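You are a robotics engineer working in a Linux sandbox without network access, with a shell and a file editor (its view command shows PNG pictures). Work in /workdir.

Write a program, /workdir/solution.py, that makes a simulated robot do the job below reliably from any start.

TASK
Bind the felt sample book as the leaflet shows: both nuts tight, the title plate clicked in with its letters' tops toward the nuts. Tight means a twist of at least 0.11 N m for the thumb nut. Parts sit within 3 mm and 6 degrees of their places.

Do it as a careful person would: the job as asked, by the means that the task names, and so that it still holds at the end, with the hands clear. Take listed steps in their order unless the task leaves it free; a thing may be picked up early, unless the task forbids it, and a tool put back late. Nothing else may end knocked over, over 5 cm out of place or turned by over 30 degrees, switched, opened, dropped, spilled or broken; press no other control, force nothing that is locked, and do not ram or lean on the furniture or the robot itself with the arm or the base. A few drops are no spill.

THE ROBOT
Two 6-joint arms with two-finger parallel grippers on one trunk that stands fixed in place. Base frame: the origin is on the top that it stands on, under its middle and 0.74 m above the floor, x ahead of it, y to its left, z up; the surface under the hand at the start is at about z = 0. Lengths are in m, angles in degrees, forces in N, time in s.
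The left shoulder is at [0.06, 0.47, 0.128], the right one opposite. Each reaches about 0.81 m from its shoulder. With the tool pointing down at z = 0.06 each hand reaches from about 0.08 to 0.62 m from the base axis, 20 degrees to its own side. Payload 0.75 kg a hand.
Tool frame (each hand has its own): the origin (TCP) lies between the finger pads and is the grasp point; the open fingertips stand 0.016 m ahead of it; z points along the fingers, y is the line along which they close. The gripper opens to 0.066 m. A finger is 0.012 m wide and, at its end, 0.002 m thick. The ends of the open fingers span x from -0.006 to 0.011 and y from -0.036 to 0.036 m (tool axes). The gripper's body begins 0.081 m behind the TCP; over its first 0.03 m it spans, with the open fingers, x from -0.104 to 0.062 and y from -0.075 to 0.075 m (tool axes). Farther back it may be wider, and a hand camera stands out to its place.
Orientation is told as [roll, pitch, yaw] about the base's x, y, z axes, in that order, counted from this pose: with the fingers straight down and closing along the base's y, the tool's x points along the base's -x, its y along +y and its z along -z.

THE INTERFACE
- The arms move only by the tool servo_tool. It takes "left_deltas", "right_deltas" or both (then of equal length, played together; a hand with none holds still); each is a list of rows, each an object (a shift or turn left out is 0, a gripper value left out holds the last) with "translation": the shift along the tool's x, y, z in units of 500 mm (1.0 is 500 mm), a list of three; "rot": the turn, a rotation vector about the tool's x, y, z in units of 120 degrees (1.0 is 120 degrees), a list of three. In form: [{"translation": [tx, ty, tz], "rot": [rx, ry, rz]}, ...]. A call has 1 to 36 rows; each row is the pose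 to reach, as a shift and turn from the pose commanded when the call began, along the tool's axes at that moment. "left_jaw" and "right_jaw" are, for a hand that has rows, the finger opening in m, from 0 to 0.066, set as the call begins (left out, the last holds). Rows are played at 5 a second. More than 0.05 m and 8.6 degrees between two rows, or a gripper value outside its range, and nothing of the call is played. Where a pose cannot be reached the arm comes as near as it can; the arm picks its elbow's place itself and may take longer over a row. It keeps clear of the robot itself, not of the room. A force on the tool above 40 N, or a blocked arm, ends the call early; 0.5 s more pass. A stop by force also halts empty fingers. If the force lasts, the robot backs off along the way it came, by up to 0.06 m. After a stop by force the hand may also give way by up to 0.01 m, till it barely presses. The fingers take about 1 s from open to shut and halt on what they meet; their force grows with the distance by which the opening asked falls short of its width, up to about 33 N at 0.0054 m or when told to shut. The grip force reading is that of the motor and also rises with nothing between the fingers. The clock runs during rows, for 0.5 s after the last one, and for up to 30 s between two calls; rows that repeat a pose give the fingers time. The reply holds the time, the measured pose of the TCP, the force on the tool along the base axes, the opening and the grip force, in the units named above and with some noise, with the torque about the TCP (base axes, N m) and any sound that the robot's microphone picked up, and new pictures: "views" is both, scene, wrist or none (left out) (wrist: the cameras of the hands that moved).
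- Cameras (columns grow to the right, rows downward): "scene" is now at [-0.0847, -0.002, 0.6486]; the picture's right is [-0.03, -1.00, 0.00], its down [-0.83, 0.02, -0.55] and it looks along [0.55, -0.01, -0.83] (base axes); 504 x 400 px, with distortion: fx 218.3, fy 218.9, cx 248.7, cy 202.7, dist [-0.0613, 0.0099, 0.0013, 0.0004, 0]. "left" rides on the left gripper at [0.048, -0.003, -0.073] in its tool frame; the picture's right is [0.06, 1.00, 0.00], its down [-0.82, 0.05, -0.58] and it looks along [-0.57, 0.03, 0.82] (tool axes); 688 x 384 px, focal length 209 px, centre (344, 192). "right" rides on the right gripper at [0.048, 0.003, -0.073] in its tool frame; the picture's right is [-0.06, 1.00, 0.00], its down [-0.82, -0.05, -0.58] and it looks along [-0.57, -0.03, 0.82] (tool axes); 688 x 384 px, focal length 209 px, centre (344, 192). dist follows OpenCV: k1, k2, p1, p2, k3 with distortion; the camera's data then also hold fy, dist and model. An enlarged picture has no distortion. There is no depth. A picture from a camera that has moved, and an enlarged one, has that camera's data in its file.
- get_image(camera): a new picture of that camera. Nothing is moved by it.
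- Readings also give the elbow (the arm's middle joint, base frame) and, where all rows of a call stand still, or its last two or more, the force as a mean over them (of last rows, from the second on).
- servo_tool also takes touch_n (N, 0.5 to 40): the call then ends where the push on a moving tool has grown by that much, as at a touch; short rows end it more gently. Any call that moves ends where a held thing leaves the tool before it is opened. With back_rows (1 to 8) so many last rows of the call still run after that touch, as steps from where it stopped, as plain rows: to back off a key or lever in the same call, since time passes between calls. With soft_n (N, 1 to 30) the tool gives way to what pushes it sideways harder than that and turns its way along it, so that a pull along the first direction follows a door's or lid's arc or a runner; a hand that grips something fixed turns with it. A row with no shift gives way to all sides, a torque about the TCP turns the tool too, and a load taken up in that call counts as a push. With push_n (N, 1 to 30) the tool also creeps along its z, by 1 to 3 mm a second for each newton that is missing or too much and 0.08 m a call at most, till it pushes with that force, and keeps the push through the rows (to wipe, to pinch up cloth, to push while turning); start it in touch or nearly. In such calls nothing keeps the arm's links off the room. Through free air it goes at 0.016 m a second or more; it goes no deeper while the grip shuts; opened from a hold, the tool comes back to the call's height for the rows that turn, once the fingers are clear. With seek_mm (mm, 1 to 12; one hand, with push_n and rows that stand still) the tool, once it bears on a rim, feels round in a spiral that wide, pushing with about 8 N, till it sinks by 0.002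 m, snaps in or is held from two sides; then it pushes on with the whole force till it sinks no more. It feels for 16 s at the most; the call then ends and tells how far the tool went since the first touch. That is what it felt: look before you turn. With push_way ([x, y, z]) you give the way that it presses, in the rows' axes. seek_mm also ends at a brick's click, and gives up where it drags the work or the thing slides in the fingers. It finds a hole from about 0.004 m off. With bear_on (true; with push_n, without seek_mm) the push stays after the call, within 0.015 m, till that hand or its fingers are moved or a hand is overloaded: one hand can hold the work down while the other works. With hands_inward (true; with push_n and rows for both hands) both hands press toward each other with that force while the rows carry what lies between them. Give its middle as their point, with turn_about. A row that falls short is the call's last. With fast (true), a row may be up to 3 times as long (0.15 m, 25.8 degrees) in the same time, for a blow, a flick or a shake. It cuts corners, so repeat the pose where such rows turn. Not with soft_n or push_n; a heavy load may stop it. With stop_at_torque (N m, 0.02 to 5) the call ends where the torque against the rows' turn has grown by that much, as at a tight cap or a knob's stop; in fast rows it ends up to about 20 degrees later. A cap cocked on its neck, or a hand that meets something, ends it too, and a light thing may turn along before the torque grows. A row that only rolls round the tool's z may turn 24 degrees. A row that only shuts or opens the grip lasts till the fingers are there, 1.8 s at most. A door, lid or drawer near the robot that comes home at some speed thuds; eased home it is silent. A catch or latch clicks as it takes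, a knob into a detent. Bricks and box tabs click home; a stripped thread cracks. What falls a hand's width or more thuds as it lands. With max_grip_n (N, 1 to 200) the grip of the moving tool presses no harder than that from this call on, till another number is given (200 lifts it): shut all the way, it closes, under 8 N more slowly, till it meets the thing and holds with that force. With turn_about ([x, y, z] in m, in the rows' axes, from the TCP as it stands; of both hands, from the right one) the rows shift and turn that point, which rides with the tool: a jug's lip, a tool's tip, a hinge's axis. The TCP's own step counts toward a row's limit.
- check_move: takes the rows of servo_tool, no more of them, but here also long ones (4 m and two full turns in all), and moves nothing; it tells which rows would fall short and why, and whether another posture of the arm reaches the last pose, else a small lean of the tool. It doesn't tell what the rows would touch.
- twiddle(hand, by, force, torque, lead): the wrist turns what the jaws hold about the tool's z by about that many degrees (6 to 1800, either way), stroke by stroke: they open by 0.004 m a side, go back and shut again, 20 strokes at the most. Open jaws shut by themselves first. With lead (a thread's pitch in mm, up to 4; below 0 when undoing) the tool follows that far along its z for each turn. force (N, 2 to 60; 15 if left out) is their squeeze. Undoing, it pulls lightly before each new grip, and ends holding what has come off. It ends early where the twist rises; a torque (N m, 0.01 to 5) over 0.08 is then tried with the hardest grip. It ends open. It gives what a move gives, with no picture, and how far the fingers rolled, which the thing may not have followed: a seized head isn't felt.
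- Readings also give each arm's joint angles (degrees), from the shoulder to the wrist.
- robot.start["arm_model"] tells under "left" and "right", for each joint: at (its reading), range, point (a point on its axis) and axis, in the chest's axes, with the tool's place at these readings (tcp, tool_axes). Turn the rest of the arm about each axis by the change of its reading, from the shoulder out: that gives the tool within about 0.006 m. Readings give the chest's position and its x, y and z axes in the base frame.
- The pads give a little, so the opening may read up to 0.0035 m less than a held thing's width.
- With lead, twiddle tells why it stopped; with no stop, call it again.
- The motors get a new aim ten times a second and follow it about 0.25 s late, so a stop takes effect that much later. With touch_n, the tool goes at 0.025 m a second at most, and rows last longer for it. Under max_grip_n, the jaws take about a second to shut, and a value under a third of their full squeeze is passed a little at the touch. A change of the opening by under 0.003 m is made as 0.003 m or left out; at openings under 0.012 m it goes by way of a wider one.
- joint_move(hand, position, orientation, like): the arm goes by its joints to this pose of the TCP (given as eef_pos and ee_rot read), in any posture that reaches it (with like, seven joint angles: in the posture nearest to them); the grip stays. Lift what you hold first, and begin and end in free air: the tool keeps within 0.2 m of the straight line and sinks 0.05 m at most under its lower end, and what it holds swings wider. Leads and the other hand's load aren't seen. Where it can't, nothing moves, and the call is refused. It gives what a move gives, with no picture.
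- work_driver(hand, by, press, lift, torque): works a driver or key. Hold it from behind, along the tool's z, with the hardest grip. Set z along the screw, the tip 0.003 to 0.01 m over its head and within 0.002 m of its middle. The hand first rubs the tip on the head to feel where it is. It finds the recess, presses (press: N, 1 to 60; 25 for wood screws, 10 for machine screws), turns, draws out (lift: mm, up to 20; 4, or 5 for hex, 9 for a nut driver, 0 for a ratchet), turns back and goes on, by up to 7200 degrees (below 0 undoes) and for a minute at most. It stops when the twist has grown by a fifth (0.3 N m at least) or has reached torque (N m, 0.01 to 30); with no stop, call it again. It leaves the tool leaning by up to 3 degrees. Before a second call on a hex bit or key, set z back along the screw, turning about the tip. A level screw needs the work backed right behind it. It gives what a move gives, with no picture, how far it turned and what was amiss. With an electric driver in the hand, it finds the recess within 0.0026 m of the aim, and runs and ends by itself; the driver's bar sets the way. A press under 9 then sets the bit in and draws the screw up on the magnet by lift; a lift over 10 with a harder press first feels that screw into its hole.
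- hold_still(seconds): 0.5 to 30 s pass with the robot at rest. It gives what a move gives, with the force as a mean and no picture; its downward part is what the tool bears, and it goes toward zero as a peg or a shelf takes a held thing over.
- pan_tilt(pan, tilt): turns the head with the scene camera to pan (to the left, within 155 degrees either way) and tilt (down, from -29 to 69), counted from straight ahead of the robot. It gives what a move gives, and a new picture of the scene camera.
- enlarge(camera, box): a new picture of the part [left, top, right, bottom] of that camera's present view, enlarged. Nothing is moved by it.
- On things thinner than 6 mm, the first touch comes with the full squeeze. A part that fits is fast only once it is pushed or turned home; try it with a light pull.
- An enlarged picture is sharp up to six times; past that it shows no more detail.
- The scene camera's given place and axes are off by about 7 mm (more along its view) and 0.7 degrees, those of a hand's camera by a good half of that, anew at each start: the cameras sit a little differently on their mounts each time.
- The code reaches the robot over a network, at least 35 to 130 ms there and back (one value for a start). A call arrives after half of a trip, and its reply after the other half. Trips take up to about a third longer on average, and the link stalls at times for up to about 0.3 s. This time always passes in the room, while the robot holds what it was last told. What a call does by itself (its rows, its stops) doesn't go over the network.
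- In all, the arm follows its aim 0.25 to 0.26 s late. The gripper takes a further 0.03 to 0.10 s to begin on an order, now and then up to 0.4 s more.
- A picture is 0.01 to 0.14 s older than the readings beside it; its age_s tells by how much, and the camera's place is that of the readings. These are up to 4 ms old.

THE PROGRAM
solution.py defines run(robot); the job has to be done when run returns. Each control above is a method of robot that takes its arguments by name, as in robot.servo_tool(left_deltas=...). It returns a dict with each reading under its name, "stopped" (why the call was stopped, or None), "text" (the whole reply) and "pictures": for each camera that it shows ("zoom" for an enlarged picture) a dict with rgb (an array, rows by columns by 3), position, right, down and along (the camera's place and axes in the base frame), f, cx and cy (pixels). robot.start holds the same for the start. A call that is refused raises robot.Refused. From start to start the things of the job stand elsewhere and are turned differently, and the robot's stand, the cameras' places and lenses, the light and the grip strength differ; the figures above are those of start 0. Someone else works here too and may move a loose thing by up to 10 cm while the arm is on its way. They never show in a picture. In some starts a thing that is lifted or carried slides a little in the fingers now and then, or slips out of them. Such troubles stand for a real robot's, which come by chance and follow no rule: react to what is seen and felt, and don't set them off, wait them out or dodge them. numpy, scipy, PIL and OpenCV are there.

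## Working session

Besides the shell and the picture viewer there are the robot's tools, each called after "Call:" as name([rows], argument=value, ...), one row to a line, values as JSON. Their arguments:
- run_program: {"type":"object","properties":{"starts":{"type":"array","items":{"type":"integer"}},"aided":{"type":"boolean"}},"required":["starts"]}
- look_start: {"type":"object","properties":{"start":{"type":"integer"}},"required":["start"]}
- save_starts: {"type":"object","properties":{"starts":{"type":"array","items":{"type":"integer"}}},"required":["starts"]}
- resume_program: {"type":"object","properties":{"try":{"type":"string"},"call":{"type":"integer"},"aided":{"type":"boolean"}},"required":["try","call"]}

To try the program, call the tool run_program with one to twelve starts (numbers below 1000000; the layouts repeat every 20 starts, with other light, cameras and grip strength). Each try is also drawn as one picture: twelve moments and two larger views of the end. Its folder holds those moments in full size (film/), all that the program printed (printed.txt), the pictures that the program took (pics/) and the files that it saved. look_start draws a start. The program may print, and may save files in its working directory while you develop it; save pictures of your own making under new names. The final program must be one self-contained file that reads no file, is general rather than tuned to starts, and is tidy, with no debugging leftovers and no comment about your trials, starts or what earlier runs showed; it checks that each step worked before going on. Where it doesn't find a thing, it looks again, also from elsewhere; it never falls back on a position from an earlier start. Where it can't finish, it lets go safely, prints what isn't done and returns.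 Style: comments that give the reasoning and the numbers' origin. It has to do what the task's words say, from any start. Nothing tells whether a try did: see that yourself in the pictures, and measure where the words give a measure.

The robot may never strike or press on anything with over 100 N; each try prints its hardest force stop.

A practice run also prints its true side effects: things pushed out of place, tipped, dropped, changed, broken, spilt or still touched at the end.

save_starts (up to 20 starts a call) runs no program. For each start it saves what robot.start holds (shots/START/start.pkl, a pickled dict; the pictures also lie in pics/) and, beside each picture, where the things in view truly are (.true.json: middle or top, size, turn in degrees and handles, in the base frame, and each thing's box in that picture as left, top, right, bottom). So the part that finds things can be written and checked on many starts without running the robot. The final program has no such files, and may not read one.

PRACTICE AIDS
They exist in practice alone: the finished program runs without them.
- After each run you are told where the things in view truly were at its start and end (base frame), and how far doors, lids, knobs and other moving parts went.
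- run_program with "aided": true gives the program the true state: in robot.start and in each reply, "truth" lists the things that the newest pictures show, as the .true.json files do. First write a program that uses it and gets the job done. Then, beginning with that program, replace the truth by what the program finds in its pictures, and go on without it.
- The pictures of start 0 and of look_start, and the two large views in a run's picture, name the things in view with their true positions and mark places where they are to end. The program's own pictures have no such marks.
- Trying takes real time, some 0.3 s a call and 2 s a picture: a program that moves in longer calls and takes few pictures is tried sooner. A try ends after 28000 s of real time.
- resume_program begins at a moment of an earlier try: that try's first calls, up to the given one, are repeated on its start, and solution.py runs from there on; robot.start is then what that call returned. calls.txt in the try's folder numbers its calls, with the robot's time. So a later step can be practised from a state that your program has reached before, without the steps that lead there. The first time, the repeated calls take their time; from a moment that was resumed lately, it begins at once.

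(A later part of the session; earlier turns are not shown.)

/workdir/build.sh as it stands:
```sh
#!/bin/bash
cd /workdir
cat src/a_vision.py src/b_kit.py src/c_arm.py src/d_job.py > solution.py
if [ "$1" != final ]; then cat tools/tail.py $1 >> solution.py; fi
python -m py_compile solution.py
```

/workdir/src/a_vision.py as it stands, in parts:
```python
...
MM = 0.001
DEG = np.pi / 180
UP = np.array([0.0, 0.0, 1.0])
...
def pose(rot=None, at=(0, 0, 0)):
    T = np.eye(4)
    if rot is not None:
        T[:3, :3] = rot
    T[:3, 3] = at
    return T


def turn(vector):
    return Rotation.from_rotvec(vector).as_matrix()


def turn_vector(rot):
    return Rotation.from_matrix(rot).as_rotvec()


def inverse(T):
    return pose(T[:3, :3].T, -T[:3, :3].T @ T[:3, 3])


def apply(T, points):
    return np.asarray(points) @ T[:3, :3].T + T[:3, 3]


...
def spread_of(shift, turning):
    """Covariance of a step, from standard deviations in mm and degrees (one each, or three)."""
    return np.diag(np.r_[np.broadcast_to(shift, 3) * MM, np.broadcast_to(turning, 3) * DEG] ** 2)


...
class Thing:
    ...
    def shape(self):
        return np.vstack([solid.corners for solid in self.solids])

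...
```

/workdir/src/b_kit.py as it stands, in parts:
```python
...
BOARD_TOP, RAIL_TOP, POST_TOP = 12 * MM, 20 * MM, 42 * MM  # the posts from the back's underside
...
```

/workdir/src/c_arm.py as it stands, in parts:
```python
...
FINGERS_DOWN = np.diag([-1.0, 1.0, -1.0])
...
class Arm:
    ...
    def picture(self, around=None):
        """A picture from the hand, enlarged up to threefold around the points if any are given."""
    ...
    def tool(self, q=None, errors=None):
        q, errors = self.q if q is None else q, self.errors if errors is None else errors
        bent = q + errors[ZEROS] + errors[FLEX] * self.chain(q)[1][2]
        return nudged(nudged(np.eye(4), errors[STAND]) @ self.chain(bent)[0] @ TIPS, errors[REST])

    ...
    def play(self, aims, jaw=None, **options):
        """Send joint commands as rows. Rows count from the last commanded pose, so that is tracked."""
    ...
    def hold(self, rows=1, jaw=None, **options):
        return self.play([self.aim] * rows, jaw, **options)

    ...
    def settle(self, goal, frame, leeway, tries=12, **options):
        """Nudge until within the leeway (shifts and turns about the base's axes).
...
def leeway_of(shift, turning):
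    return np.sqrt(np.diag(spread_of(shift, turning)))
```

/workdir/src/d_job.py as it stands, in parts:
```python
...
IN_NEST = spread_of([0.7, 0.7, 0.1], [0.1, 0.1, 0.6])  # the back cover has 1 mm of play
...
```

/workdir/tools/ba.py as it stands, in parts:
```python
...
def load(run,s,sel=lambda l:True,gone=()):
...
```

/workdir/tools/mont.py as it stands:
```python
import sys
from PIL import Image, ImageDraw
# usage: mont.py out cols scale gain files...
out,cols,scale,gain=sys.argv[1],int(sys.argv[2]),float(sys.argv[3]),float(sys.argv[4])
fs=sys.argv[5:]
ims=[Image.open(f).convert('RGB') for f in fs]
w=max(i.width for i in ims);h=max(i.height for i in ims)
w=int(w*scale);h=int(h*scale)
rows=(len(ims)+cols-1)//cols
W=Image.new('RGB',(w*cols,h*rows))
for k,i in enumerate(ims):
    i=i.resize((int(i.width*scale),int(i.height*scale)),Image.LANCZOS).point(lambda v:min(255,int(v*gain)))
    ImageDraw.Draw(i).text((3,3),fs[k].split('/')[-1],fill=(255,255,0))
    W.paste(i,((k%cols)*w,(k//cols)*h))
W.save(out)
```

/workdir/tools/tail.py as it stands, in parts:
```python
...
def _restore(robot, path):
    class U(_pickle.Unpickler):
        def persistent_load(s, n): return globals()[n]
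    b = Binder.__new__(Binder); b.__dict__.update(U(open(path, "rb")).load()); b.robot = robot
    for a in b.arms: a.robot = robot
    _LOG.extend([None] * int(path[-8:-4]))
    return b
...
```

View /workdir/pics/m.png

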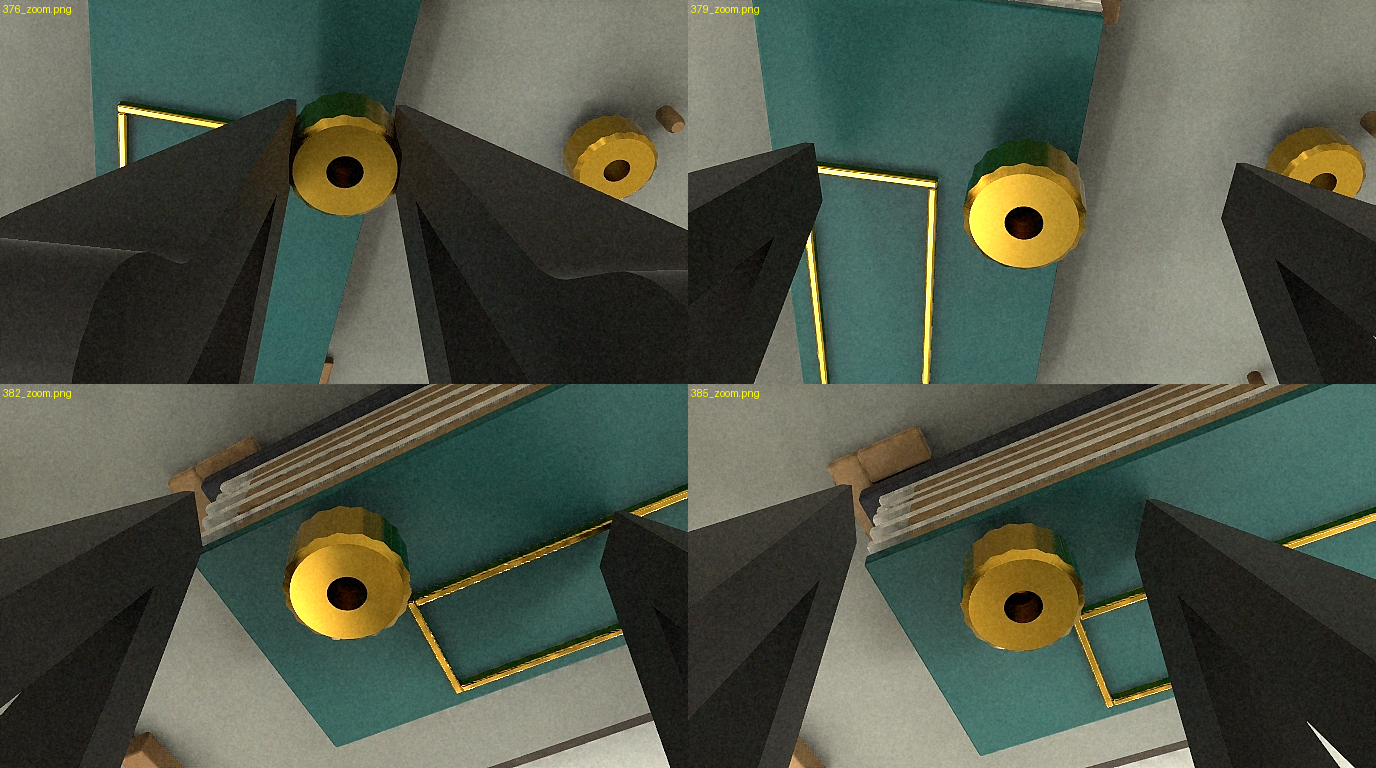

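```bash
cd /workdir && python - <<'E'
import pickle
s=pickle.load(open('shots/0/start.pkl','rb'))
m=s['arm_model']['left']
for k,v in m.items(): print(k,v)
E
cat > /tmp/x5.py <<'E'
def _run(robot):
    b = _restore(robot, "/workdir/runs/021_start0/state0333.pkl")
    L, R = b.arms; k = b.kit; nut = L.held
    post = apply(k.back.T, (0, 0.04, POST_TOP))
    def show(what): print(what, "tool", (L.tool()[:3,3]-post)/MM, "tilt", L.tool()[:2,2]/DEG, "q", L.q/DEG, "lag", (L.aim-L.q)[5]/DEG, L.reply["left_force"], L.reply["left_torque"], L.opening, L.reply["left_gripper_force"], L.reply["clock"], L.reply.get("sound", ""))
    def roll(to, **o):
        n = int(abs(to - L.aim[5]) / (23 * DEG)) + 1
        L.play([np.r_[L.aim[:5], a] for a in np.linspace(L.aim[5], to, n + 1)[1:]], **o)
    def look():
        nut.spread = spread_of(1.5, 1); k.back.spread = IN_NEST
        seen = b.look(L).found
        print("   nut", nut in seen, (nut.T[:3,3]-post)/MM, "in tool", (inverse(L.tool()) @ nut.T)[:3,3]/MM, "cover", (k.cover.T[:3,3]-post)/MM)
    show("start")
    L.hold(2, jaw=0.026); L.held = None; nut.rides = False
    show("open"); look()
    roll(140 * DEG); show("back"); look()
    roll(-130 * DEG); show("back"); look()
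    for i in range(4):
        L.hold(1, jaw=0, max_grip_n=10); show("shut")
        roll(140 * DEG); show("turned")
        L.hold(1, jaw=0.026); 
        roll(-130 * DEG); show("back"); look()
    b.checkpoint("x")
E
./build.sh /tmp/x5.py
```

```text
at [51.81, 15.29, 0.0, 71.29, -0.01, 94.43, 51.49]
range [[-175.0, 175.0], [-104.0, 70.0], [0.0, 0.0], [2.0, 178.0], [-175.0, 175.0], [-105.0, 126.0], [-175.0, 175.0]]
point [[0.06, 0.47, -0.048], [0.06, 0.47, 0.0], [0.06, 0.47, 0.0], [0.1444, 0.3627, 0.2737], [0.2679, 0.2058, 0.2856], [0.3296, 0.1273, 0.2916], [0.3285, 0.1288, 0.1869]]
axis [[0.0, 0.0, -1.0], [0.7859, 0.6183, 0.0], [0.0, 0.0, 0.0], [0.7859, 0.6183, 0.0], [-0.6172, 0.7845, -0.0596], [0.7859, 0.6183, 0.0001], [0.0108, -0.014, 0.9998]]
slides [False, False, False, False, False, False, False]
tcp [0.3275, 0.1301, 0.0919]
tool_axes [[-0.9999, 0.0047, 0.0101], [0.0049, 0.9999, 0.0139], [-0.01, 0.0139, -0.9999]]
```

Call:
resume_program(try="021_start0", call=333)

```text
start 0: the program ran to its end; ended at 503 s after 26 calls; force stops 0; side effects: none; picture: runs/022_start0/film.png
truly, at the start (base frame, m): green sample leaf middle [0.275, 0.164, 0.022], turned -90.0 degrees; spacer strip middle [0.275, 0.325, 0.022], turned -90.0 degrees; blue sample leaf middle [0.455, -0.186, 0.022], turned -90.0 degrees; spacer strip middle [0.365, 0.325, 0.022], turned -90.0 degrees; red sample leaf middle [0.455, 0.164, 0.022], turned -90.0 degrees; spacer strip middle [0.455, 0.325, 0.022], turned -90.0 degrees; yellow sample leaf middle [0.275, -0.186, 0.022], turned -90.0 degrees; spacer strip middle [0.275, -0.345, 0.022], turned -90.0 degrees; pink sample leaf middle [0.365, 0.164, 0.022], turned -90.0 degrees; spacer strip middle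 [0.365, -0.345, 0.022], turned -90.0 degrees; front cover middle [0.365, -0.181, 0.023], turned -90.0 degrees; thumb nut middle [0.43, 0.059, 0.019], turned 75.0 degrees; thumb nut middle [0.388, 0.02, 0.019], turned -176.0 degrees; title plate middle [0.465, -0.01, 0.023], turned -90.0 degrees; back cover middle [0.305, -0.01, 0.033], turned -90.0 degrees; sample book kit board middle [0.365, -0.01, 0.01], turned -90.0 degrees
truly, at the end (base frame, m): green sample leaf middle [0.315, -0.008, 0.022], turned -81.0 degrees; spacer strip middle [0.333, -0.004, 0.024], turned -81.0 degrees; blue sample leaf middle [0.315, -0.008, 0.026], turned -80.0 degrees; spacer strip middle [0.33, -0.004, 0.043], turned -81.0 degrees; red sample leaf middle [0.315, -0.007, 0.031], turned -81.0 degrees; spacer strip middle [0.332, -0.003, 0.033], turned -80.0 degrees; yellow sample leaf middle [0.314, -0.008, 0.036], turned -81.0 degrees; spacer strip middle [0.333, -0.004, 0.029], turned -80.0 degrees; pink sample leaf middle [0.313, -0.008, 0.041], turned -81.0 degrees; spacer strip middle [0.331, -0.004, 0.038], turned -81.0 degrees; front cover middle [0.312, -0.003, 0.046], turned -81.0 degrees; thumb nut middle [0.324, 0.035, 0.059], turned 95.0 degrees; thumb nut middle [0.388, 0.02, 0.019], turned -176.0 degrees; title plate middle [0.465, -0.01, 0.023], turned -90.0 degrees; back cover middle [0.314, -0.007, 0.035], turned -81.0 degrees; sample book kit board middle [0.365, -0.01, 0.01], turned -90.0 degrees
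 0.0259 0.1 476.8 
  look 3 call 344 left blur 0.5 met 0.86 of 288 back cover:23/40 thumb nut:22/27 thumb nut:12/12
   nut True [ 0.69 -0.78 -4.55] in tool [0.17 0.05 5.95] cover [ -1.02 -40.13 -12.13]
shut tool [-1.09  1.11  1.57] tilt [-0.22 -1.2 ] q [  57.74   33.24   71.14    3.64   74.96 -129.7 ] lag -0.3045659184378764 [-2.4, 2.3, -0.1] [0.06, 0.16, -0.01] 0.0175 8.3 478.4 
turned tool [-0.15  1.03  1.77] tilt [-0.08 -1.29] q [ 57.66  33.22  71.14   3.63  74.84 139.71] lag 0.2913709487889563 [-0.5, 3.3, 1.0] [-0.12, -0.12, -0.07] 0.0175 8.8 481.8 
back tool [-0.78  1.5   1.56] tilt [-0.29 -1.18] q [  57.67   33.24   71.14    3.69   75.01 -129.59] lag -0.4097017824453192 [-3.7, 4.3, -1.4] [-0.13, -0.05, 0.01] 0.0265 0.0 485.7 
  look 4 call 349 left blur 0.4 met 0.89 of 268 back cover:20/27 thumb nut:22/28 thumb nut:11/11
   nut True [ 0.34 -0.41 -4.74] in tool [-0.09  0.95  6.51] cover [ -1.   -40.18 -12.12]
shut tool [-0.3   1.    1.41] tilt [-0.15 -1.26] q [  57.68   33.29   71.1     3.61   74.89 -129.73] lag -0.27432991511909227 [-3.7, 3.9, 0.1] [-0.14, -0.15, -0.01] 0.0175 8.0 487.3 
  STOPPED 351 servo_tool stopped in row 7 (left hand): the held thing left the tool; the commanded pose is now the measured one
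turned tool [7.23 9.84 1.4 ] tilt [-0.17 -0.41] q [56.6  33.12 71.39  3.23 75.59 14.92] lag 0.0 [2.4, -1.5, 3.1] [0.06, 0.08, -0.01] 0.0 18.0 489.5 
back tool [10.54  8.54  1.82] tilt [ 0.22 -1.08] q [  56.36   33.03   71.45    3.21   74.75 -128.89] lag -1.1057710782306052 [4.8, -5.1, 1.0] [-0.05, -0.02, 0.1] 0.0266 1.9 492.6 
  look 5 call 354 left blur 0.5 met 0.87 of 239 back cover:0/4 thumb nut:20/22 thumb nut:29/32
   nut True [ 0.07  1.63 -3.71] in tool [-10.61   8.09   5.82] cover [ -0.67 -39.76 -12.17]
shut tool [11.63  6.42  5.99] tilt [ 0.66 -1.41] q [  56.45   32.83   70.99    3.01   74.9  -129.91] lag -0.08563442652081289 [5.5, -5.1, 1.7] [-0.16, -0.1, -0.01] 0.0 4.1 495.7 
turned tool [13.82 16.2   3.63] tilt [-0.07  0.14] q [ 55.72  32.78  71.52   2.89  76.13 139.41] lag 0.5894895333818482 [-0.4, 6.7, 1.9] [0.05, 0.04, 0.0] 0.0 3.9 498.7 
back tool [5.34 5.16 8.37] tilt [ 0.28 -1.25] q [  57.04   32.52   71.06    3.24   75.48 -129.78] lag -0.21601100095061898 [-0.4, 0.8, 2.2] [-0.08, -0.08, -0.01] 0.0259 0.1 502.8 
  look 6 call 359 left blur 0.5 met 0.57 of 260 back cover:0/18 thumb nut:18/23 thumb nut:23/23
   nut True [ 0.22  4.83 -2.87] in tool [-6.12  0.99 11.44] cover [ -0.6  -39.66 -12.18]
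CHECKPOINT 359 x
real 79 cpu 3
```

```bash
cd /workdir && cat runs/022_start0/printed.txt | head -20; python tools/mont.py pics/m.png 3 0.6 1 runs/022_start0/look00*.jpg
```

```text
start tool [0.57 0.87 0.35] tilt [ 0.22 -1.33] q [ 57.57  33.55  70.94   3.54  74.7  -21.24] lag 0.18652058263930155 [-1.2, 3.0, -0.6] [0.04, -0.05, 0.02] 0.0158 32.6 462.2 
open tool [-0.12  0.58 -0.21] tilt [ 0.25 -1.46] q [ 57.63  33.46  71.2    3.58  74.4  -21.21] lag 0.1609524450806912 [-1.9, 2.8, -0.2] [-0.09, -0.09, -0.01] 0.0257 0.0 463.4 
  look 0 call 335 left blur 0.6 met 0.95 of 353 back cover:14/16 thumb nut:20/31 thumb nut:12/12
   nut True [ 0.67  1.24 -3.04] in tool [0.93 0.03 2.65] cover [ -0.05 -39.67 -12.29]
back tool [ 0.2  -0.65  0.02] tilt [ 0.24 -1.55] q [ 57.66  33.45  71.08   3.62  74.37 139.8 ] lag 0.19968959550591886 [-3.9, 5.2, -0.9] [-0.09, -0.02, 0.03] 0.0257 0.0 466.0 
  look 1 call 337 left blur 1.6 met 0.97 of 443 back cover:0/0 thumb nut:21/29 thumb nut:22/22
   nut True [ 0.58  0.03 -4.31] in tool [-1.68  0.66  4.61] cover [  0.15 -39.83 -12.29]
back tool [ 0.29 -0.3   0.05] tilt [ 0.1  -1.46] q [  57.65   33.48   70.99    3.62   74.5  -129.5 ] lag -0.5013101693338342 [-1.3, 2.0, 0.7] [0.05, 0.04, -0.01] 0.0257 0.1 469.3 
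  look 2 call 339 left blur 1.5 met 0.93 of 298 back cover:36/41 thumb nut:23/30 thumb nut:15/15
   nut True [ 1.14  0.19 -4.5 ] in tool [-1.16 -1.27  5.02] cover [  0.58 -39.7  -12.38]
shut tool [ 1.32 -0.32  0.38] tilt [ 0.16 -1.54] q [  57.59   33.46   70.99    3.53   74.5  -129.97] lag -0.03282866214012231 [-1.0, 2.4, 0.1] [0.18, -0.06, 0.0] 0.0175 8.2 471.0 
  STOPPED 341 servo_tool stopped in row 8 (left hand): the held thing left the tool; the commanded pose is now the measured one
turned tool [-1.01  1.28  1.33] tilt [-0.24 -1.29] q [57.62 33.24 71.18  3.8  75.01 30.21] lag 0.0 [-3.3, 4.0, -0.4] [-0.05, -0.11, 0.0] 0.0 8.4 473.7 
back tool [-0.73 -0.01  1.26] tilt [-0.06 -1.49] q [  57.71   33.26   71.16    3.7    74.68 -129.62] lag -0.37571412487122396 [0.7, -2.1, 0.6] [0.06, 0.09, 0.01] 0.0259 0.1 476.8 
  look 3 call 344 left blur 0.5 met 0.86 of 288 back cover:23/40 thumb nut:22/27 thumb nut:12/12
   nut True [ 0.69 -0.78 -4.55] in tool [0.17 0.05 5.95] cover [ -1.02 -40.13 -12.13]
shut tool [-1.09  1.11  1.57] tilt [-0.22 -1.2 ] q [  57.74   33.24   71.14    3.64   74.96 -129.7 ] lag -0.3045659184378764 [-2.4, 2.3, -0.1] [0.06, 0.16, -0.01] 0.0175 8.3 478.4 
turned tool [-0.15  1.03  1.77] tilt [-0.08 -1.29] q [ 57.66  33.22  71.14   3.63  74.84 139.71] lag 0.2913709487889563 [-0.5, 3.3, 1.0] [-0.12, -0.12, -0.07] 0.0175 8.8 481.8 
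back tool [-0.78  1.5   1.56] tilt [-0.29 -1.18] q [  57.67   33.24   71.14    3.69   75.01 -129.59] lag -0.4097017824453192 [-3.7, 4.3, -1.4] [-0.13, -0.05, 0.01] 0.0265 0.0 485.7 
  look 4 call 349 left blur 0.4 met 0.89 of 268 back cover:20/27 thumb nut:22/28 thumb nut:11/11
```

View /workdir/pics/m.png

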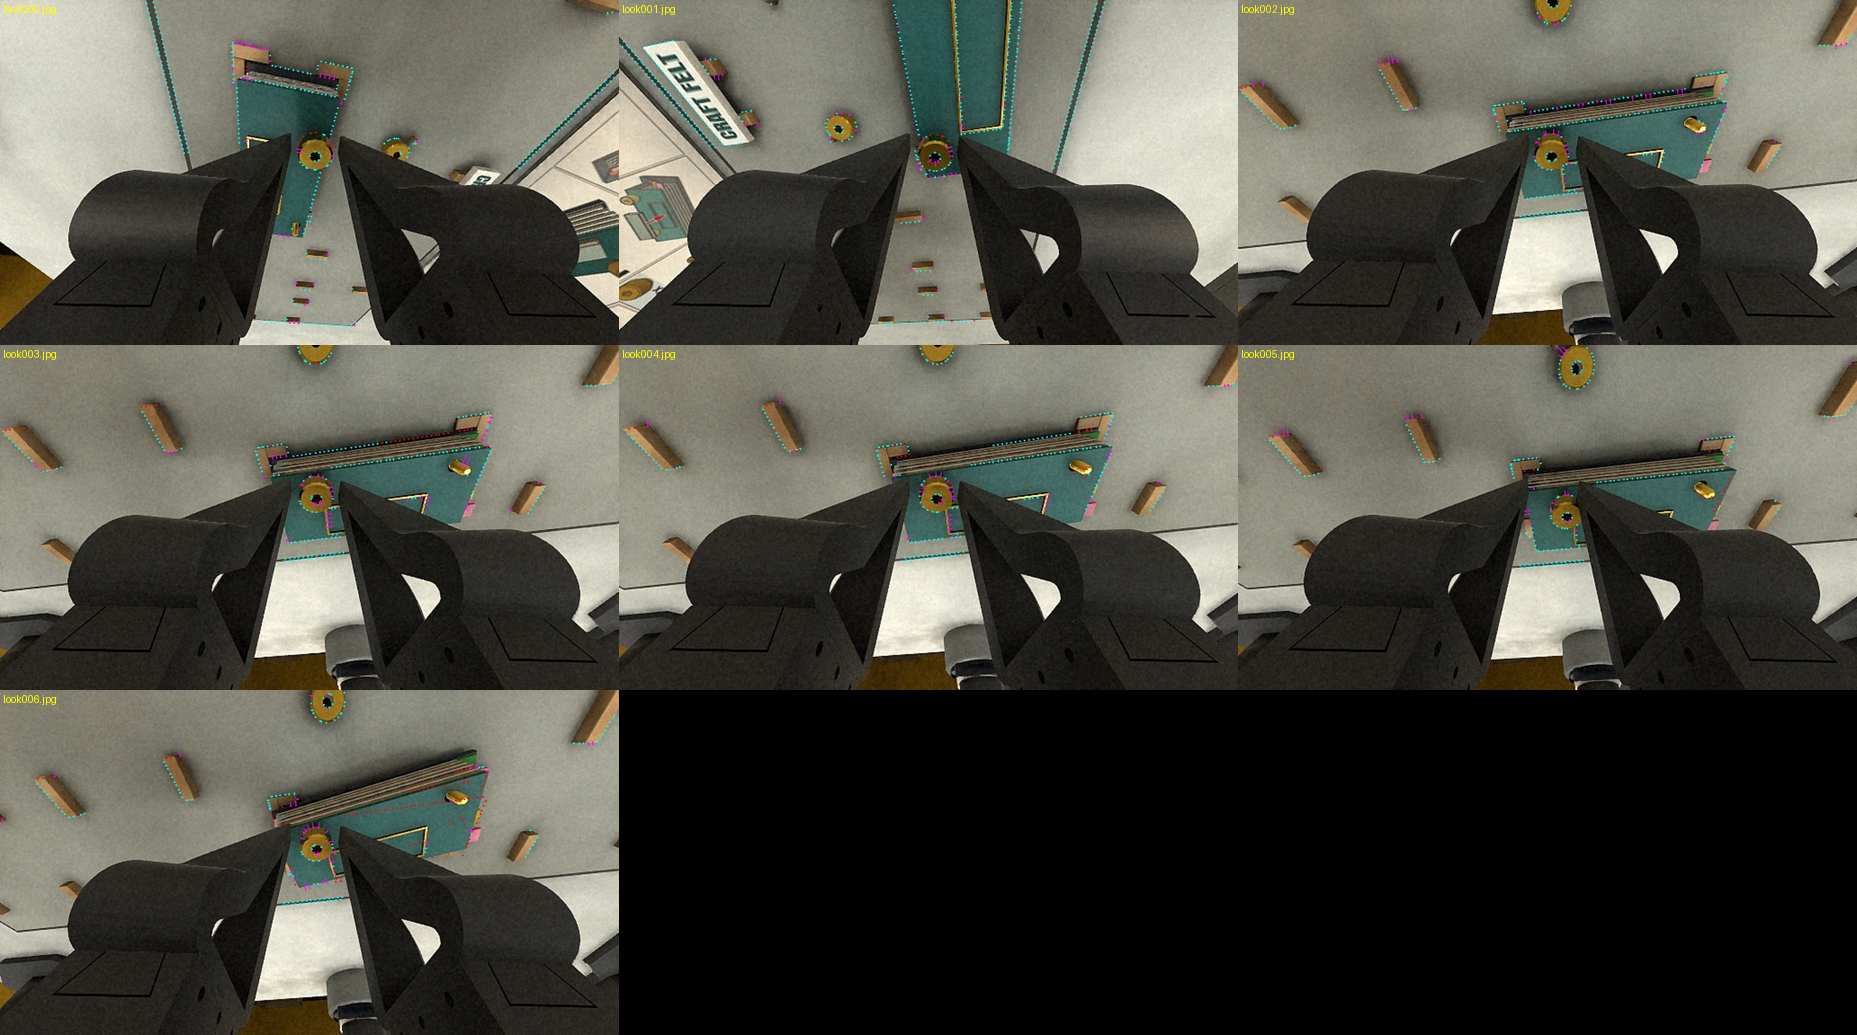

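```bash
cd /workdir && cat > /tmp/x5.py <<'E'
def _run(robot):
    b = _restore(robot, "/workdir/runs/021_start0/state0333.pkl")
    L, R = b.arms; k = b.kit; nut = L.held
    post = apply(k.back.T, (0, 0.04, POST_TOP))
    def show(what): print(what, "tool", (L.tool()[:3,3]-post)/MM, "tilt", L.tool()[:2,2]/DEG, "q", L.q/DEG, "lag %.2f" % ((L.aim-L.q)[5]/DEG), L.reply["left_force"], L.reply["left_torque"][2], L.opening, L.reply["left_gripper_force"])
    def roll(to, **o):
        n = int(abs(to - L.aim[5]) / (23 * DEG)) + 1
        L.play([np.r_[L.aim[:5], a] for a in np.linspace(L.aim[5], to, n + 1)[1:]], **o)
        if L.reply["stopped"]: raise Setback
    def look():
        nut.spread = spread_of(1.5, 1); k.back.spread = IN_NEST
        seen = b.look(L).found
        print("   nut", nut in seen, (nut.T[:3,3]-post)/MM, "in tool", (inverse(L.tool()) @ nut.T)[:3,3]/MM, "cover", (k.cover.T[:3,3]-post)/MM)
    L.hold(2, jaw=0.03); L.held = None; nut.rides = False
    for a in (-135, -45, 45, 135):
        roll(a * DEG); show("at"); look()
    goal = L.tool(); goal = pose(turn(turn_vector(goal[:3,:3] @ FINGERS_DOWN) * UP) @ FINGERS_DOWN, np.r_[nut.T[:2,3], post[2] - 0.005])
    L.settle(goal, np.eye(4), leeway_of([0.4, 0.4, 1], [0.5, 0.5, 30]), tries=25); show("settled"); look()
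    b.checkpoint("deep")
    for i in range(2):
        L.hold(1, jaw=0, max_grip_n=10); show("shut"); look()
        for a in (67, 0, -67, -135):
            roll(a * DEG); show("turned"); look()
        L.hold(1, jaw=0.026); 
        roll(135 * DEG); show("back"); look()
    b.checkpoint("x")
E
./build.sh /tmp/x5.py
```

```text
(no output)
```

Call:
resume_program(try="021_start0", call=333)

```text
start 0: the program ran to its end; ended at 525 s after 61 calls; force stops 0; side effects: none; picture: runs/023_start0/film.png
truly, at the start (base frame, m): green sample leaf middle [0.275, 0.164, 0.022], turned -90.0 degrees; spacer strip middle [0.275, 0.325, 0.022], turned -90.0 degrees; blue sample leaf middle [0.455, -0.186, 0.022], turned -90.0 degrees; spacer strip middle [0.365, 0.325, 0.022], turned -90.0 degrees; red sample leaf middle [0.455, 0.164, 0.022], turned -90.0 degrees; spacer strip middle [0.455, 0.325, 0.022], turned -90.0 degrees; yellow sample leaf middle [0.275, -0.186, 0.022], turned -90.0 degrees; spacer strip middle [0.275, -0.345, 0.022], turned -90.0 degrees; pink sample leaf middle [0.365, 0.164, 0.022], turned -90.0 degrees; spacer strip middle [0.365, -0.345, 0.022], turned -90.0 degrees; front cover middle [0.365, -0.181, 0.023], turned -90.0 degrees; thumb nut middle [0.43, 0.059, 0.019], turned 75.0 degrees; thumb nut middle [0.388, 0.02, 0.019], turned -176.0 degrees; title plate middle [0.465, -0.01, 0.023], turned -90.0 degrees; back cover middle [0.305, -0.01, 0.033], turned -90.0 degrees; sample book kit board middle [0.365, -0.01, 0.01], turned -90.0 degrees
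truly, at the end (base frame, m): green sample leaf middle [0.306, -0.012, 0.019], turned -90.0 degrees; blue sample leaf middle [0.306, -0.012, 0.024], turned -90.0 degrees; red sample leaf middle [0.306, -0.011, 0.029], turned -90.0 degrees; yellow sample leaf middle [0.306, -0.012, 0.034], turned -90.0 degrees; pink sample leaf middle [0.306, -0.012, 0.038], turned -90.0 degrees; front cover middle [0.306, -0.006, 0.043], turned -90.0 degrees; thumb nut middle [0.324, 0.03, 0.055], turned -99.0 degrees; thumb nut middle [0.388, 0.02, 0.019], turned -176.0 degrees; title plate middle [0.465, -0.01, 0.023], turned -90.0 degrees; back cover middle [0.306, -0.01, 0.033], turned -90.0 degrees; sample book kit board middle [0.365, -0.01, 0.01], turned -90.0 degrees; leaflet middle [0.625, -0.039, 0.133], turned -90.0 degrees
01 0.0175 8.1
  look 9 call 378 left blur 1.4 met 0.95 of 306 back cover:46/55 thumb nut:21/21 thumb nut:10/10
   nut True [ 2.06 -0.53 -3.29] in tool [ 1.55 -0.27 -2.33] cover [  0.34 -40.16 -12.42]
back tool [ 0.54 -0.81 -4.59] tilt [ 0.29 -1.16] q [ 57.7   34.05  70.93   3.4   74.29 134.49] lag 0.51 [-1.2, -0.8, -1.1] 0.02 0.0265 0.0
  look 10 call 381 left blur 1.5 met 0.97 of 346 back cover:0/0 thumb nut:22/28 thumb nut:21/21
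   nut True [ 0.69 -0.33 -5.51] in tool [-1.27  0.95  1.34] cover [  0.28 -40.38 -12.39]
shut tool [ 0.54 -0.05 -3.9 ] tilt [-0.03 -0.92] q [ 57.67  34.03  70.88   3.51  74.56 134.72] lag 0.28 [0.5, -3.0, 4.4] -0.02 0.0175 8.4
  look 11 call 383 left blur 0.5 met 0.95 of 334 back cover:0/0 thumb nut:17/26 thumb nut:23/23
   nut True [ 0.83 -0.64 -5.42] in tool [-0.55  0.08  1.74] cover [  0.33 -40.61 -12.35]
turned tool [ 0.67 -0.52 -4.  ] tilt [ 0.1  -1.02] q [57.69 34.05 70.86  3.46 74.46 67.58] lag -0.58 [-2.3, 2.9, 1.0] 0.03 0.0175 7.8
  look 12 call 385 left blur 1.4 met 0.79 of 395 back cover:5/59 thumb nut:15/25 thumb nut:4/4
   nut True [ 1.07 -0.92 -5.75] in tool [-0.56  0.08  2.01] cover [  0.4  -40.85 -12.52]
turned tool [ 0.46 -1.24 -4.04] tilt [ 0.06 -1.18] q [57.71 34.07 70.82  3.51 74.44  0.4 ] lag -0.40 [1.0, -3.2, 0.1] 0.04 0.0175 8.0
  look 13 call 387 left blur 1.4 met 0.93 of 363 back cover:21/30 thumb nut:13/24 thumb nut:0/0
   nut False [ 0.71 -1.05 -5.7 ] in tool [-0.26 -0.11  1.79] cover [  0.29 -40.78 -12.51]
turned tool [-0.47 -0.88 -3.87] tilt [-0.04 -1.08] q [ 57.72  34.04  70.86   3.53  74.56 -66.8 ] lag -0.20 [1.1, -3.1, 2.1] 0.02 0.0175 8.6
  look 14 call 389 left blur 1.4 met 0.93 of 376 back cover:22/28 thumb nut:15/21 thumb nut:25/31
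   nut True [ 1.02  0.05 -4.48] in tool [ 0.43 -0.32  0.38] cover [  0.28 -40.33 -12.47]
turned tool [ 0.44 -0.07 -4.08] tilt [-0.02 -1.  ] q [  57.67   33.99   70.93    3.42   74.51 -134.37] lag -0.63 [1.5, -1.7, 3.3] 0.01 0.0175 7.6
  look 15 call 391 left blur 1.4 met 0.93 of 297 back cover:31/37 thumb nut:19/22 thumb nut:16/16
   nut True [ 2.71 -0.64 -4.03] in tool [ 0.8  -0.37 -0.11] cover [  0.96 -40.48 -12.43]
back tool [ 1.06 -0.4  -4.22] tilt [ 0.3  -1.19] q [ 57.63  34.01  70.92   3.4   74.27 134.46] lag 0.54 [-2.7, 2.9, -0.2] -0.02 0.0265 0.0
  look 16 call 394 left blur 1.5 met 0.95 of 346 back cover:0/0 thumb nut:22/29 thumb nut:20/21
   nut True [ 1.11 -0.27 -6.57] in tool [-1.26  1.4   2.49] cover [  0.58 -40.65 -12.45]
CHECKPOINT 394 x
real 69 cpu 8
```

```bash
cd /workdir && grep -v "  look" runs/023_start0/printed.txt
```

```text
at tool [-0.74  0.3   0.38] tilt [ 0.12 -1.44] q [  57.68   33.44   71.13    3.67   74.5  -134.6 ] lag -0.40 [-1.8, 2.8, 0.5] -0.05 0.0299 0.1
   nut True [ 1.05  0.27 -4.32] in tool [-0.41 -1.16  4.27] cover [  0.32 -39.56 -12.35]
at tool [ 0.33 -0.4  -0.06] tilt [ 0.27 -1.68] q [ 57.67  33.44  71.12   3.54  74.33 -45.29] lag 0.29 [1.3, -2.3, 1.3] -0.02 0.0299 0.0
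   nut True [ 0.92  0.48 -3.65] in tool [ 0.73 -0.92  3.72] cover [  0.15 -39.85 -12.39]
at tool [-0.08  0.49  0.31] tilt [ 0.12 -1.36] q [57.66 33.43 71.12  3.57 74.61 44.66] lag 0.34 [-0.8, 1.1, -1.1] 0.02 0.0299 0.0
   nut True [ 1.03 -0.03 -4.98] in tool [-0.92  0.4   5.02] cover [  0.31 -39.89 -12.42]
at tool [ 0.09 -0.22  0.96] tilt [ 0.1 -1.3] q [ 57.65  33.43  70.91   3.62  74.69 134.8 ] lag 0.20 [-1.5, 2.6, -0.9] -0.02 0.0299 0.1
   nut True [ 0.71 -0.1  -4.55] in tool [-1.63  0.38  5.66] cover [  0.29 -39.98 -12.41]
settled tool [ 1.52  0.59 -5.59] tilt [ 0.29 -0.89] q [57.64 34.02 71.21  3.22 74.18 93.51] lag 0.02 [1.1, -2.8, 0.3] 0.0 0.0299 0.0
   nut True [ 0.86  0.02 -4.51] in tool [ 0.37  0.74 -0.89] cover [  0.31 -40.03 -12.58]
CHECKPOINT 368 deep
shut tool [ 1.32  0.53 -5.34] tilt [ 0.18 -0.79] q [57.63 34.   71.2   3.27 74.29 93.4 ] lag 0.12 [-1.3, 1.0, 0.0] -0.02 0.0175 8.2
   nut True [ 0.79 -0.27 -4.37] in tool [ 0.39  0.19 -0.91] cover [  0.36 -40.12 -12.65]
turned tool [ 1.26  0.33 -5.31] tilt [ 0.13 -0.86] q [57.62 34.01 71.18  3.35 74.29 67.5 ] lag -0.50 [-3.1, 4.0, -0.1] 0.01 0.0175 7.8
   nut True [ 0.91  0.08 -5.03] in tool [ 0.07  0.17 -0.34] cover [  0.17 -39.97 -12.64]
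turned tool [ 0.45 -0.43 -5.54] tilt [ 0.07 -0.96] q [57.71 34.05 71.12  3.39 74.3   0.56] lag -0.56 [-1.9, 2.5, 0.5] 0.05 0.0175 7.8
   nut True [ 0.56  0.23 -4.96] in tool [ 0.19  0.05 -0.34] cover [ -0.08 -39.64 -12.58]
turned tool [-0.56 -0.54 -5.48] tilt [-0.01 -1.06] q [ 57.77  34.06  71.14   3.5   74.25 -66.48] lag -0.52 [-0.4, -0.5, 0.2] 0.03 0.0175 8.3
   nut True [ 1.08  0.62 -3.77] in tool [ 0.98 -0.32 -1.81] cover [  0.06 -39.75 -12.52]
turned tool [-0.54  0.19 -5.72] tilt [-0.09 -0.89] q [  57.76   34.04   71.18    3.42   74.35 -134.59] lag -0.41 [-0.5, 1.1, 0.7] 0.01 0.0175 8.1
   nut True [ 2.06 -0.53 -3.29] in tool [ 1.55 -0.27 -2.33] cover [  0.34 -40.16 -12.42]
back tool [ 0.54 -0.81 -4.59] tilt [ 0.29 -1.16] q [ 57.7   34.05  70.93   3.4   74.29 134.49] lag 0.51 [-1.2, -0.8, -1.1] 0.02 0.0265 0.0
   nut True [ 0.69 -0.33 -5.51] in tool [-1.27  0.95  1.34] cover [  0.28 -40.38 -12.39]
shut tool [ 0.54 -0.05 -3.9 ] tilt [-0.03 -0.92] q [ 57.67  34.03  70.88   3.51  74.56 134.72] lag 0.28 [0.5, -3.0, 4.4] -0.02 0.0175 8.4
   nut True [ 0.83 -0.64 -5.42] in tool [-0.55  0.08  1.74] cover [  0.33 -40.61 -12.35]
turned tool [ 0.67 -0.52 -4.  ] tilt [ 0.1  -1.02] q [57.69 34.05 70.86  3.46 74.46 67.58] lag -0.58 [-2.3, 2.9, 1.0] 0.03 0.0175 7.8
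   nut True [ 1.07 -0.92 -5.75] in tool [-0.56  0.08  2.01] cover [  0.4  -40.85 -12.52]
turned tool [ 0.46 -1.24 -4.04] tilt [ 0.06 -1.18] q [57.71 34.07 70.82  3.51 74.44  0.4 ] lag -0.40 [1.0, -3.2, 0.1] 0.04 0.0175 8.0
   nut False [ 0.71 -1.05 -5.7 ] in tool [-0.26 -0.11  1.79] cover [  0.29 -40.78 -12.51]
turned tool [-0.47 -0.88 -3.87] tilt [-0.04 -1.08] q [ 57.72  34.04  70.86   3.53  74.56 -66.8 ] lag -0.20 [1.1, -3.1, 2.1] 0.02 0.0175 8.6
   nut True [ 1.02  0.05 -4.48] in tool [ 0.43 -0.32  0.38] cover [  0.28 -40.33 -12.47]
turned tool [ 0.44 -0.07 -4.08] tilt [-0.02 -1.  ] q [  57.67   33.99   70.93    3.42   74.51 -134.37] lag -0.63 [1.5, -1.7, 3.3] 0.01 0.0175 7.6
   nut True [ 2.71 -0.64 -4.03] in tool [ 0.8  -0.37 -0.11] cover [  0.96 -40.48 -12.43]
back tool [ 1.06 -0.4  -4.22] tilt [ 0.3  -1.19] q [ 57.63  34.01  70.92   3.4   74.27 134.46] lag 0.54 [-2.7, 2.9, -0.2] -0.02 0.0265 0.0
   nut True [ 1.11 -0.27 -6.57] in tool [-1.26  1.4   2.49] cover [  0.58 -40.65 -12.45]
CHECKPOINT 394 x
real 69 cpu 8
```

```bash
cd /workdir && cat > /tmp/x5.py <<'E'
def _run(robot):
    b = _restore(robot, "/workdir/runs/023_start0/state0394.pkl")
    L, R = b.arms; k = b.kit; nut = min(k.nuts, key=lambda n: -n.T[2,3])
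    post = apply(k.back.T, (0, 0.04, POST_TOP))
    def show(what): print(what, (L.tool()[:3,3]-post)/MM, "q %.1f lag %.2f" % (L.q[5]/DEG, (L.aim-L.q)[5]/DEG), L.reply["left_force"], L.reply["left_torque"][2], L.opening, L.reply["left_gripper_force"], L.reply["text"].split("56.5]")[1])
    def roll(to, step=23, **o):
        n = int(abs(to - L.aim[5]) / (step * DEG)) + 1
        L.play([np.r_[L.aim[:5], a] for a in np.linspace(L.aim[5], to, n + 1)[1:]], **o)
        if L.reply["stopped"]: raise Setback
    def look():
        nut.spread = spread_of(1.5, 1); k.back.spread = IN_NEST
        seen = b.look(L).found
        print("   nut", nut in seen, (nut.T[:3,3]-post)/MM, "in tool", (inverse(L.tool()) @ nut.T)[:3,3]/MM, "cover", (k.cover.T[:3,3]-post)/MM)
    goal = L.tool(); goal = pose(turn(turn_vector(goal[:3,:3] @ FINGERS_DOWN) * UP) @ FINGERS_DOWN, np.r_[nut.T[:2,3], post[2] - 0.006])
    L.settle(goal, np.eye(4), leeway_of([0.5, 0.5, 0.7], [0.6, 0.6, 30]), tries=25); show("settled")
    for i in range(6):
        roll(135 * DEG); look()
        b.checkpoint("x")
        L.hold(1, jaw=0, max_grip_n=10); show("shut")
        for a in (45, -45, -135):
            roll(a * DEG); show("turned")
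        L.hold(1, jaw=0.025); 
E
./build.sh /tmp/x5.py
```

```text
(no output)
```

Call:
resume_program(try="023_start0", call=394)

```text
start 0: the program ran to its end; ended at 586 s after 46 calls; force stops 0; side effects: none; picture: runs/024_start0/film.png
truly, at the start (base frame, m): green sample leaf middle [0.275, 0.164, 0.022], turned -90.0 degrees; spacer strip middle [0.275, 0.325, 0.022], turned -90.0 degrees; blue sample leaf middle [0.455, -0.186, 0.022], turned -90.0 degrees; spacer strip middle [0.365, 0.325, 0.022], turned -90.0 degrees; red sample leaf middle [0.455, 0.164, 0.022], turned -90.0 degrees; spacer strip middle [0.455, 0.325, 0.022], turned -90.0 degrees; yellow sample leaf middle [0.275, -0.186, 0.022], turned -90.0 degrees; spacer strip middle [0.275, -0.345, 0.022], turned -90.0 degrees; pink sample leaf middle [0.365, 0.164, 0.022], turned -90.0 degrees; spacer strip middle [0.365, -0.345, 0.022], turned -90.0 degrees; front cover middle [0.365, -0.181, 0.023], turned -90.0 degrees; thumb nut middle [0.43, 0.059, 0.019], turned 75.0 degrees; thumb nut middle [0.388, 0.02, 0.019], turned -176.0 degrees; title plate middle [0.465, -0.01, 0.023], turned -90.0 degrees; back cover middle [0.305, -0.01, 0.033], turned -90.0 degrees; sample book kit board middle [0.365, -0.01, 0.01], turned -90.0 degrees
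truly, at the end (base frame, m): green sample leaf middle [0.306, -0.013, 0.019], turned -90.0 degrees; blue sample leaf middle [0.306, -0.013, 0.024], turned -90.0 degrees; red sample leaf middle [0.306, -0.012, 0.029], turned -90.0 degrees; yellow sample leaf middle [0.307, -0.012, 0.034], turned -90.0 degrees; pink sample leaf middle [0.307, -0.012, 0.039], turned -90.0 degrees; front cover middle [0.306, -0.007, 0.044], turned -90.0 degrees; thumb nut middle [0.324, 0.029, 0.051], turned 98.0 degrees; thumb nut middle [0.388, 0.02, 0.019], turned -176.0 degrees; title plate middle [0.465, -0.01, 0.023], turned -90.0 degrees; back cover middle [0.306, -0.011, 0.033], turned -90.0 degrees; sample book kit board middle [0.365, -0.01, 0.01], turned -90.0 degrees; leaflet middle [0.625, -0.039, 0.133], turned -90.0 degrees
22
   nut True [ 1.85 -0.32 -6.43] in tool [-0.74  1.65  2.43] cover [  1.4  -40.29 -12.43]
CHECKPOINT 407 x
shut [ 2.1   0.83 -3.97] q 134.8 lag 0.17 [-1.4, 0.1, 1.3] -0.02 0.0164 8.6 
turned [ 2.03 -0.23 -4.08] q 45.5 lag -0.50 [-2.1, 1.4, -0.7] 0.02 0.0164 8.0 
turned [ 1.22  0.03 -3.39] q -44.4 lag -0.59 [-0.7, 1.0, 0.0] 0.02 0.0164 8.5 
turned [ 0.71 -0.13 -3.58] q -134.4 lag -0.58 [-2.9, 3.8, 0.3] 0.05 0.0164 8.7 
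  look 2 call 414 left blur 0.4 met 0.97 of 346 back cover:0/0 thumb nut:22/28 thumb nut:21/21
   nut True [ 1.99 -0.39 -7.32] in tool [-1.25  1.92  3.96] cover [  1.32 -40.38 -12.27]
CHECKPOINT 414 x
shut [ 1.29 -0.93 -3.75] q 134.9 lag 0.08 [-0.9, -0.6, -1.2] 0.03 0.0164 7.6 
turned [ 1.   -0.19 -3.87] q 45.6 lag -0.61 [-0.7, 2.9, 1.2] 0.03 0.0164 7.8 
turned [ 1.53  0.2  -4.05] q -44.5 lag -0.51 [-1.4, 0.7, 0.2] -0.02 0.0164 7.6 
turned [ 1.93 -0.26 -3.95] q -134.6 lag -0.44 [0.8, -0.7, 1.1] 0.03 0.0164 8.0 
  look 3 call 421 left blur 0.4 met 0.97 of 340 back cover:0/0 thumb nut:20/27 thumb nut:20/21
   nut True [ 2.04 -0.31 -8.24] in tool [-1.56  1.42  4.51] cover [  1.39 -40.45 -12.21]
CHECKPOINT 421 x
shut [ 1.58 -0.13 -3.73] q 135.0 lag 0.01 [-0.2, 0.4, 0.3] -0.01 0.0164 8.4 
turned [ 1.58 -0.48 -3.83] q 45.3 lag -0.29 [0.4, -0.8, 1.8] 0.04 0.0164 8.6 
turned [ 1.26 -0.57 -3.94] q -44.7 lag -0.34 [-0.4, -1.0, 0.4] -0.03 0.0164 8.2 
turned [ 1.19 -0.23 -4.12] q -134.3 lag -0.68 [-1.6, 2.0, 0.0] 0.06 0.0164 7.7 
  look 4 call 428 left blur 0.4 met 0.95 of 349 back cover:0/0 thumb nut:19/29 thumb nut:21/22
   nut True [ 1.82 -0.55 -8.39] in tool [-0.27  1.03  4.68] cover [  1.27 -40.48 -12.12]
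CHECKPOINT 428 x
shut [ 1.99  0.4  -3.52] q 135.0 lag -0.02 [-3.4, 5.3, -0.2] 0.0 0.0164 8.7 
turned [ 2.04 -0.36 -3.64] q 45.4 lag -0.43 [-1.7, 2.8, -0.2] 0.04 0.0164 8.6 
turned [ 1.19 -0.85 -3.75] q -44.5 lag -0.51 [-1.6, 1.9, 0.4] 0.01 0.0164 8.6 
turned [ 0.91  0.02 -4.05] q -134.6 lag -0.41 [-1.8, 0.4, 1.0] 0.03 0.0164 8.3 
  look 5 call 435 left blur 0.4 met 0.96 of 358 back cover:0/0 thumb nut:17/26 thumb nut:21/22
   nut True [ 1.66 -1.32 -8.08] in tool [0.47 1.71 4.67] cover [  1.37 -40.58 -12.12]
CHECKPOINT 435 x
shut [ 2.15 -0.91 -3.35] q 134.8 lag 0.17 [-2.7, 3.9, 0.4] 0.07 0.0164 8.5 
turned [ 1.85 -0.59 -3.46] q 45.5 lag -0.52 [-1.5, 1.9, 0.3] 0.05 0.0164 7.9 
turned [ 1.85 -0.38 -3.65] q -44.5 lag -0.52 [0.9, -1.4, 2.1] 0.03 0.0162 8.6 
turned [ 1.63 -0.58 -3.85] q -134.5 lag -0.48 [-0.6, 0.7, -0.2] 0.02 0.0164 8.5 
real 93 cpu 2
```

```bash
cd /workdir && grep -v "  look" runs/024_start0/printed.txt | head -24
```

```text
settled [ 2.21  0.7  -5.79] q 130.4 lag -0.19 [-2.2, 3.6, -0.2] -0.03 0.0265 0.0 
   nut True [ 1.85  0.2  -6.4 ] in tool [0.14 0.4  0.57] cover [  1.33 -40.07 -12.42]
CHECKPOINT 400 x
shut [ 1.66  0.91 -4.93] q 134.8 lag 0.20 [-1.5, 3.2, 0.3] 0.01 0.0173 7.9 
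turned [ 2.03  0.03 -5.03] q 45.2 lag -0.19 [-1.4, 1.5, 0.1] 0.05 0.0171 9.1 
turned [ 1.21  0.48 -4.85] q -44.7 lag -0.29 [-3.8, 4.4, 0.0] 0.06 0.0164 9.3 
turned [ 1.    0.51 -4.85] q -134.4 lag -0.60 [-1.1, 0.4, -0.5] 0.03 0.0164 9.5 
   nut True [ 1.85 -0.32 -6.43] in tool [-0.74  1.65  2.43] cover [  1.4  -40.29 -12.43]
CHECKPOINT 407 x
shut [ 2.1   0.83 -3.97] q 134.8 lag 0.17 [-1.4, 0.1, 1.3] -0.02 0.0164 8.6 
turned [ 2.03 -0.23 -4.08] q 45.5 lag -0.50 [-2.1, 1.4, -0.7] 0.02 0.0164 8.0 
turned [ 1.22  0.03 -3.39] q -44.4 lag -0.59 [-0.7, 1.0, 0.0] 0.02 0.0164 8.5 
turned [ 0.71 -0.13 -3.58] q -134.4 lag -0.58 [-2.9, 3.8, 0.3] 0.05 0.0164 8.7 
   nut True [ 1.99 -0.39 -7.32] in tool [-1.25  1.92  3.96] cover [  1.32 -40.38 -12.27]
CHECKPOINT 414 x
shut [ 1.29 -0.93 -3.75] q 134.9 lag 0.08 [-0.9, -0.6, -1.2] 0.03 0.0164 7.6 
turned [ 1.   -0.19 -3.87] q 45.6 lag -0.61 [-0.7, 2.9, 1.2] 0.03 0.0164 7.8 
turned [ 1.53  0.2  -4.05] q -44.5 lag -0.51 [-1.4, 0.7, 0.2] -0.02 0.0164 7.6 
turned [ 1.93 -0.26 -3.95] q -134.6 lag -0.44 [0.8, -0.7, 1.1] 0.03 0.0164 8.0 
   nut True [ 2.04 -0.31 -8.24] in tool [-1.56  1.42  4.51] cover [  1.39 -40.45 -12.21]
CHECKPOINT 421 x
shut [ 1.58 -0.13 -3.73] q 135.0 lag 0.01 [-0.2, 0.4, 0.3] -0.01 0.0164 8.4 
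turned [ 1.58 -0.48 -3.83] q 45.3 lag -0.29 [0.4, -0.8, 1.8] 0.04 0.0164 8.6 
turned [ 1.26 -0.57 -3.94] q -44.7 lag -0.34 [-0.4, -1.0, 0.4] -0.03 0.0164 8.2 
```

```bash
cd /workdir && cat > /tmp/x5.py <<'E'
def _run(robot):
    b = _restore(robot, "/workdir/runs/024_start0/state0428.pkl")
    L, R = b.arms; k = b.kit; nut = min(k.nuts, key=lambda n: -n.T[2,3])
    post = apply(k.back.T, (0, 0.04, POST_TOP))
    def show(what): print(what, (L.tool()[:3,3]-post)/MM, "q %.1f lag %.2f" % (L.q[5]/DEG, (L.aim-L.q)[5]/DEG), L.reply["left_force"], L.reply["left_torque"][2], L.opening, L.reply["left_gripper_force"], L.reply["text"].split("56.5]")[1])
    def roll(to, step=23, **o):
        n = int(abs(to - L.aim[5]) / (step * DEG)) + 1
        L.play([np.r_[L.aim[:5], a] for a in np.linspace(L.aim[5], to, n + 1)[1:]], **o)
        if L.reply["stopped"]: raise Setback
    def look():
        nut.spread = spread_of(1.5, 1); k.back.spread = IN_NEST
        seen = b.look(L).found
        print("   nut", nut in seen, (nut.T[:3,3]-post)/MM, "in tool", (inverse(L.tool()) @ nut.T)[:3,3]/MM, "cover", (k.cover.T[:3,3]-post)/MM)
    goal = L.tool(); goal = pose(turn(turn_vector(goal[:3,:3] @ FINGERS_DOWN) * UP) @ FINGERS_DOWN, np.r_[nut.T[:2,3], post[2] - 0.006])
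    L.settle(goal, np.eye(4), leeway_of([0.6, 0.6, 0.7], [0.6, 0.6, 30]), tries=25); show("settled")
    L.hold(1, jaw=0, max_grip_n=200); show("shut")
    b.checkpoint("shut")
    for i in range(20):
        roll(L.aim[5] - 10 * DEG); show("turned")
        if i % 4 == 3: L.picture(apply(nut.T, nut.shape() * 2))
E
./build.sh /tmp/x5.py
```

```text
(no output)
```

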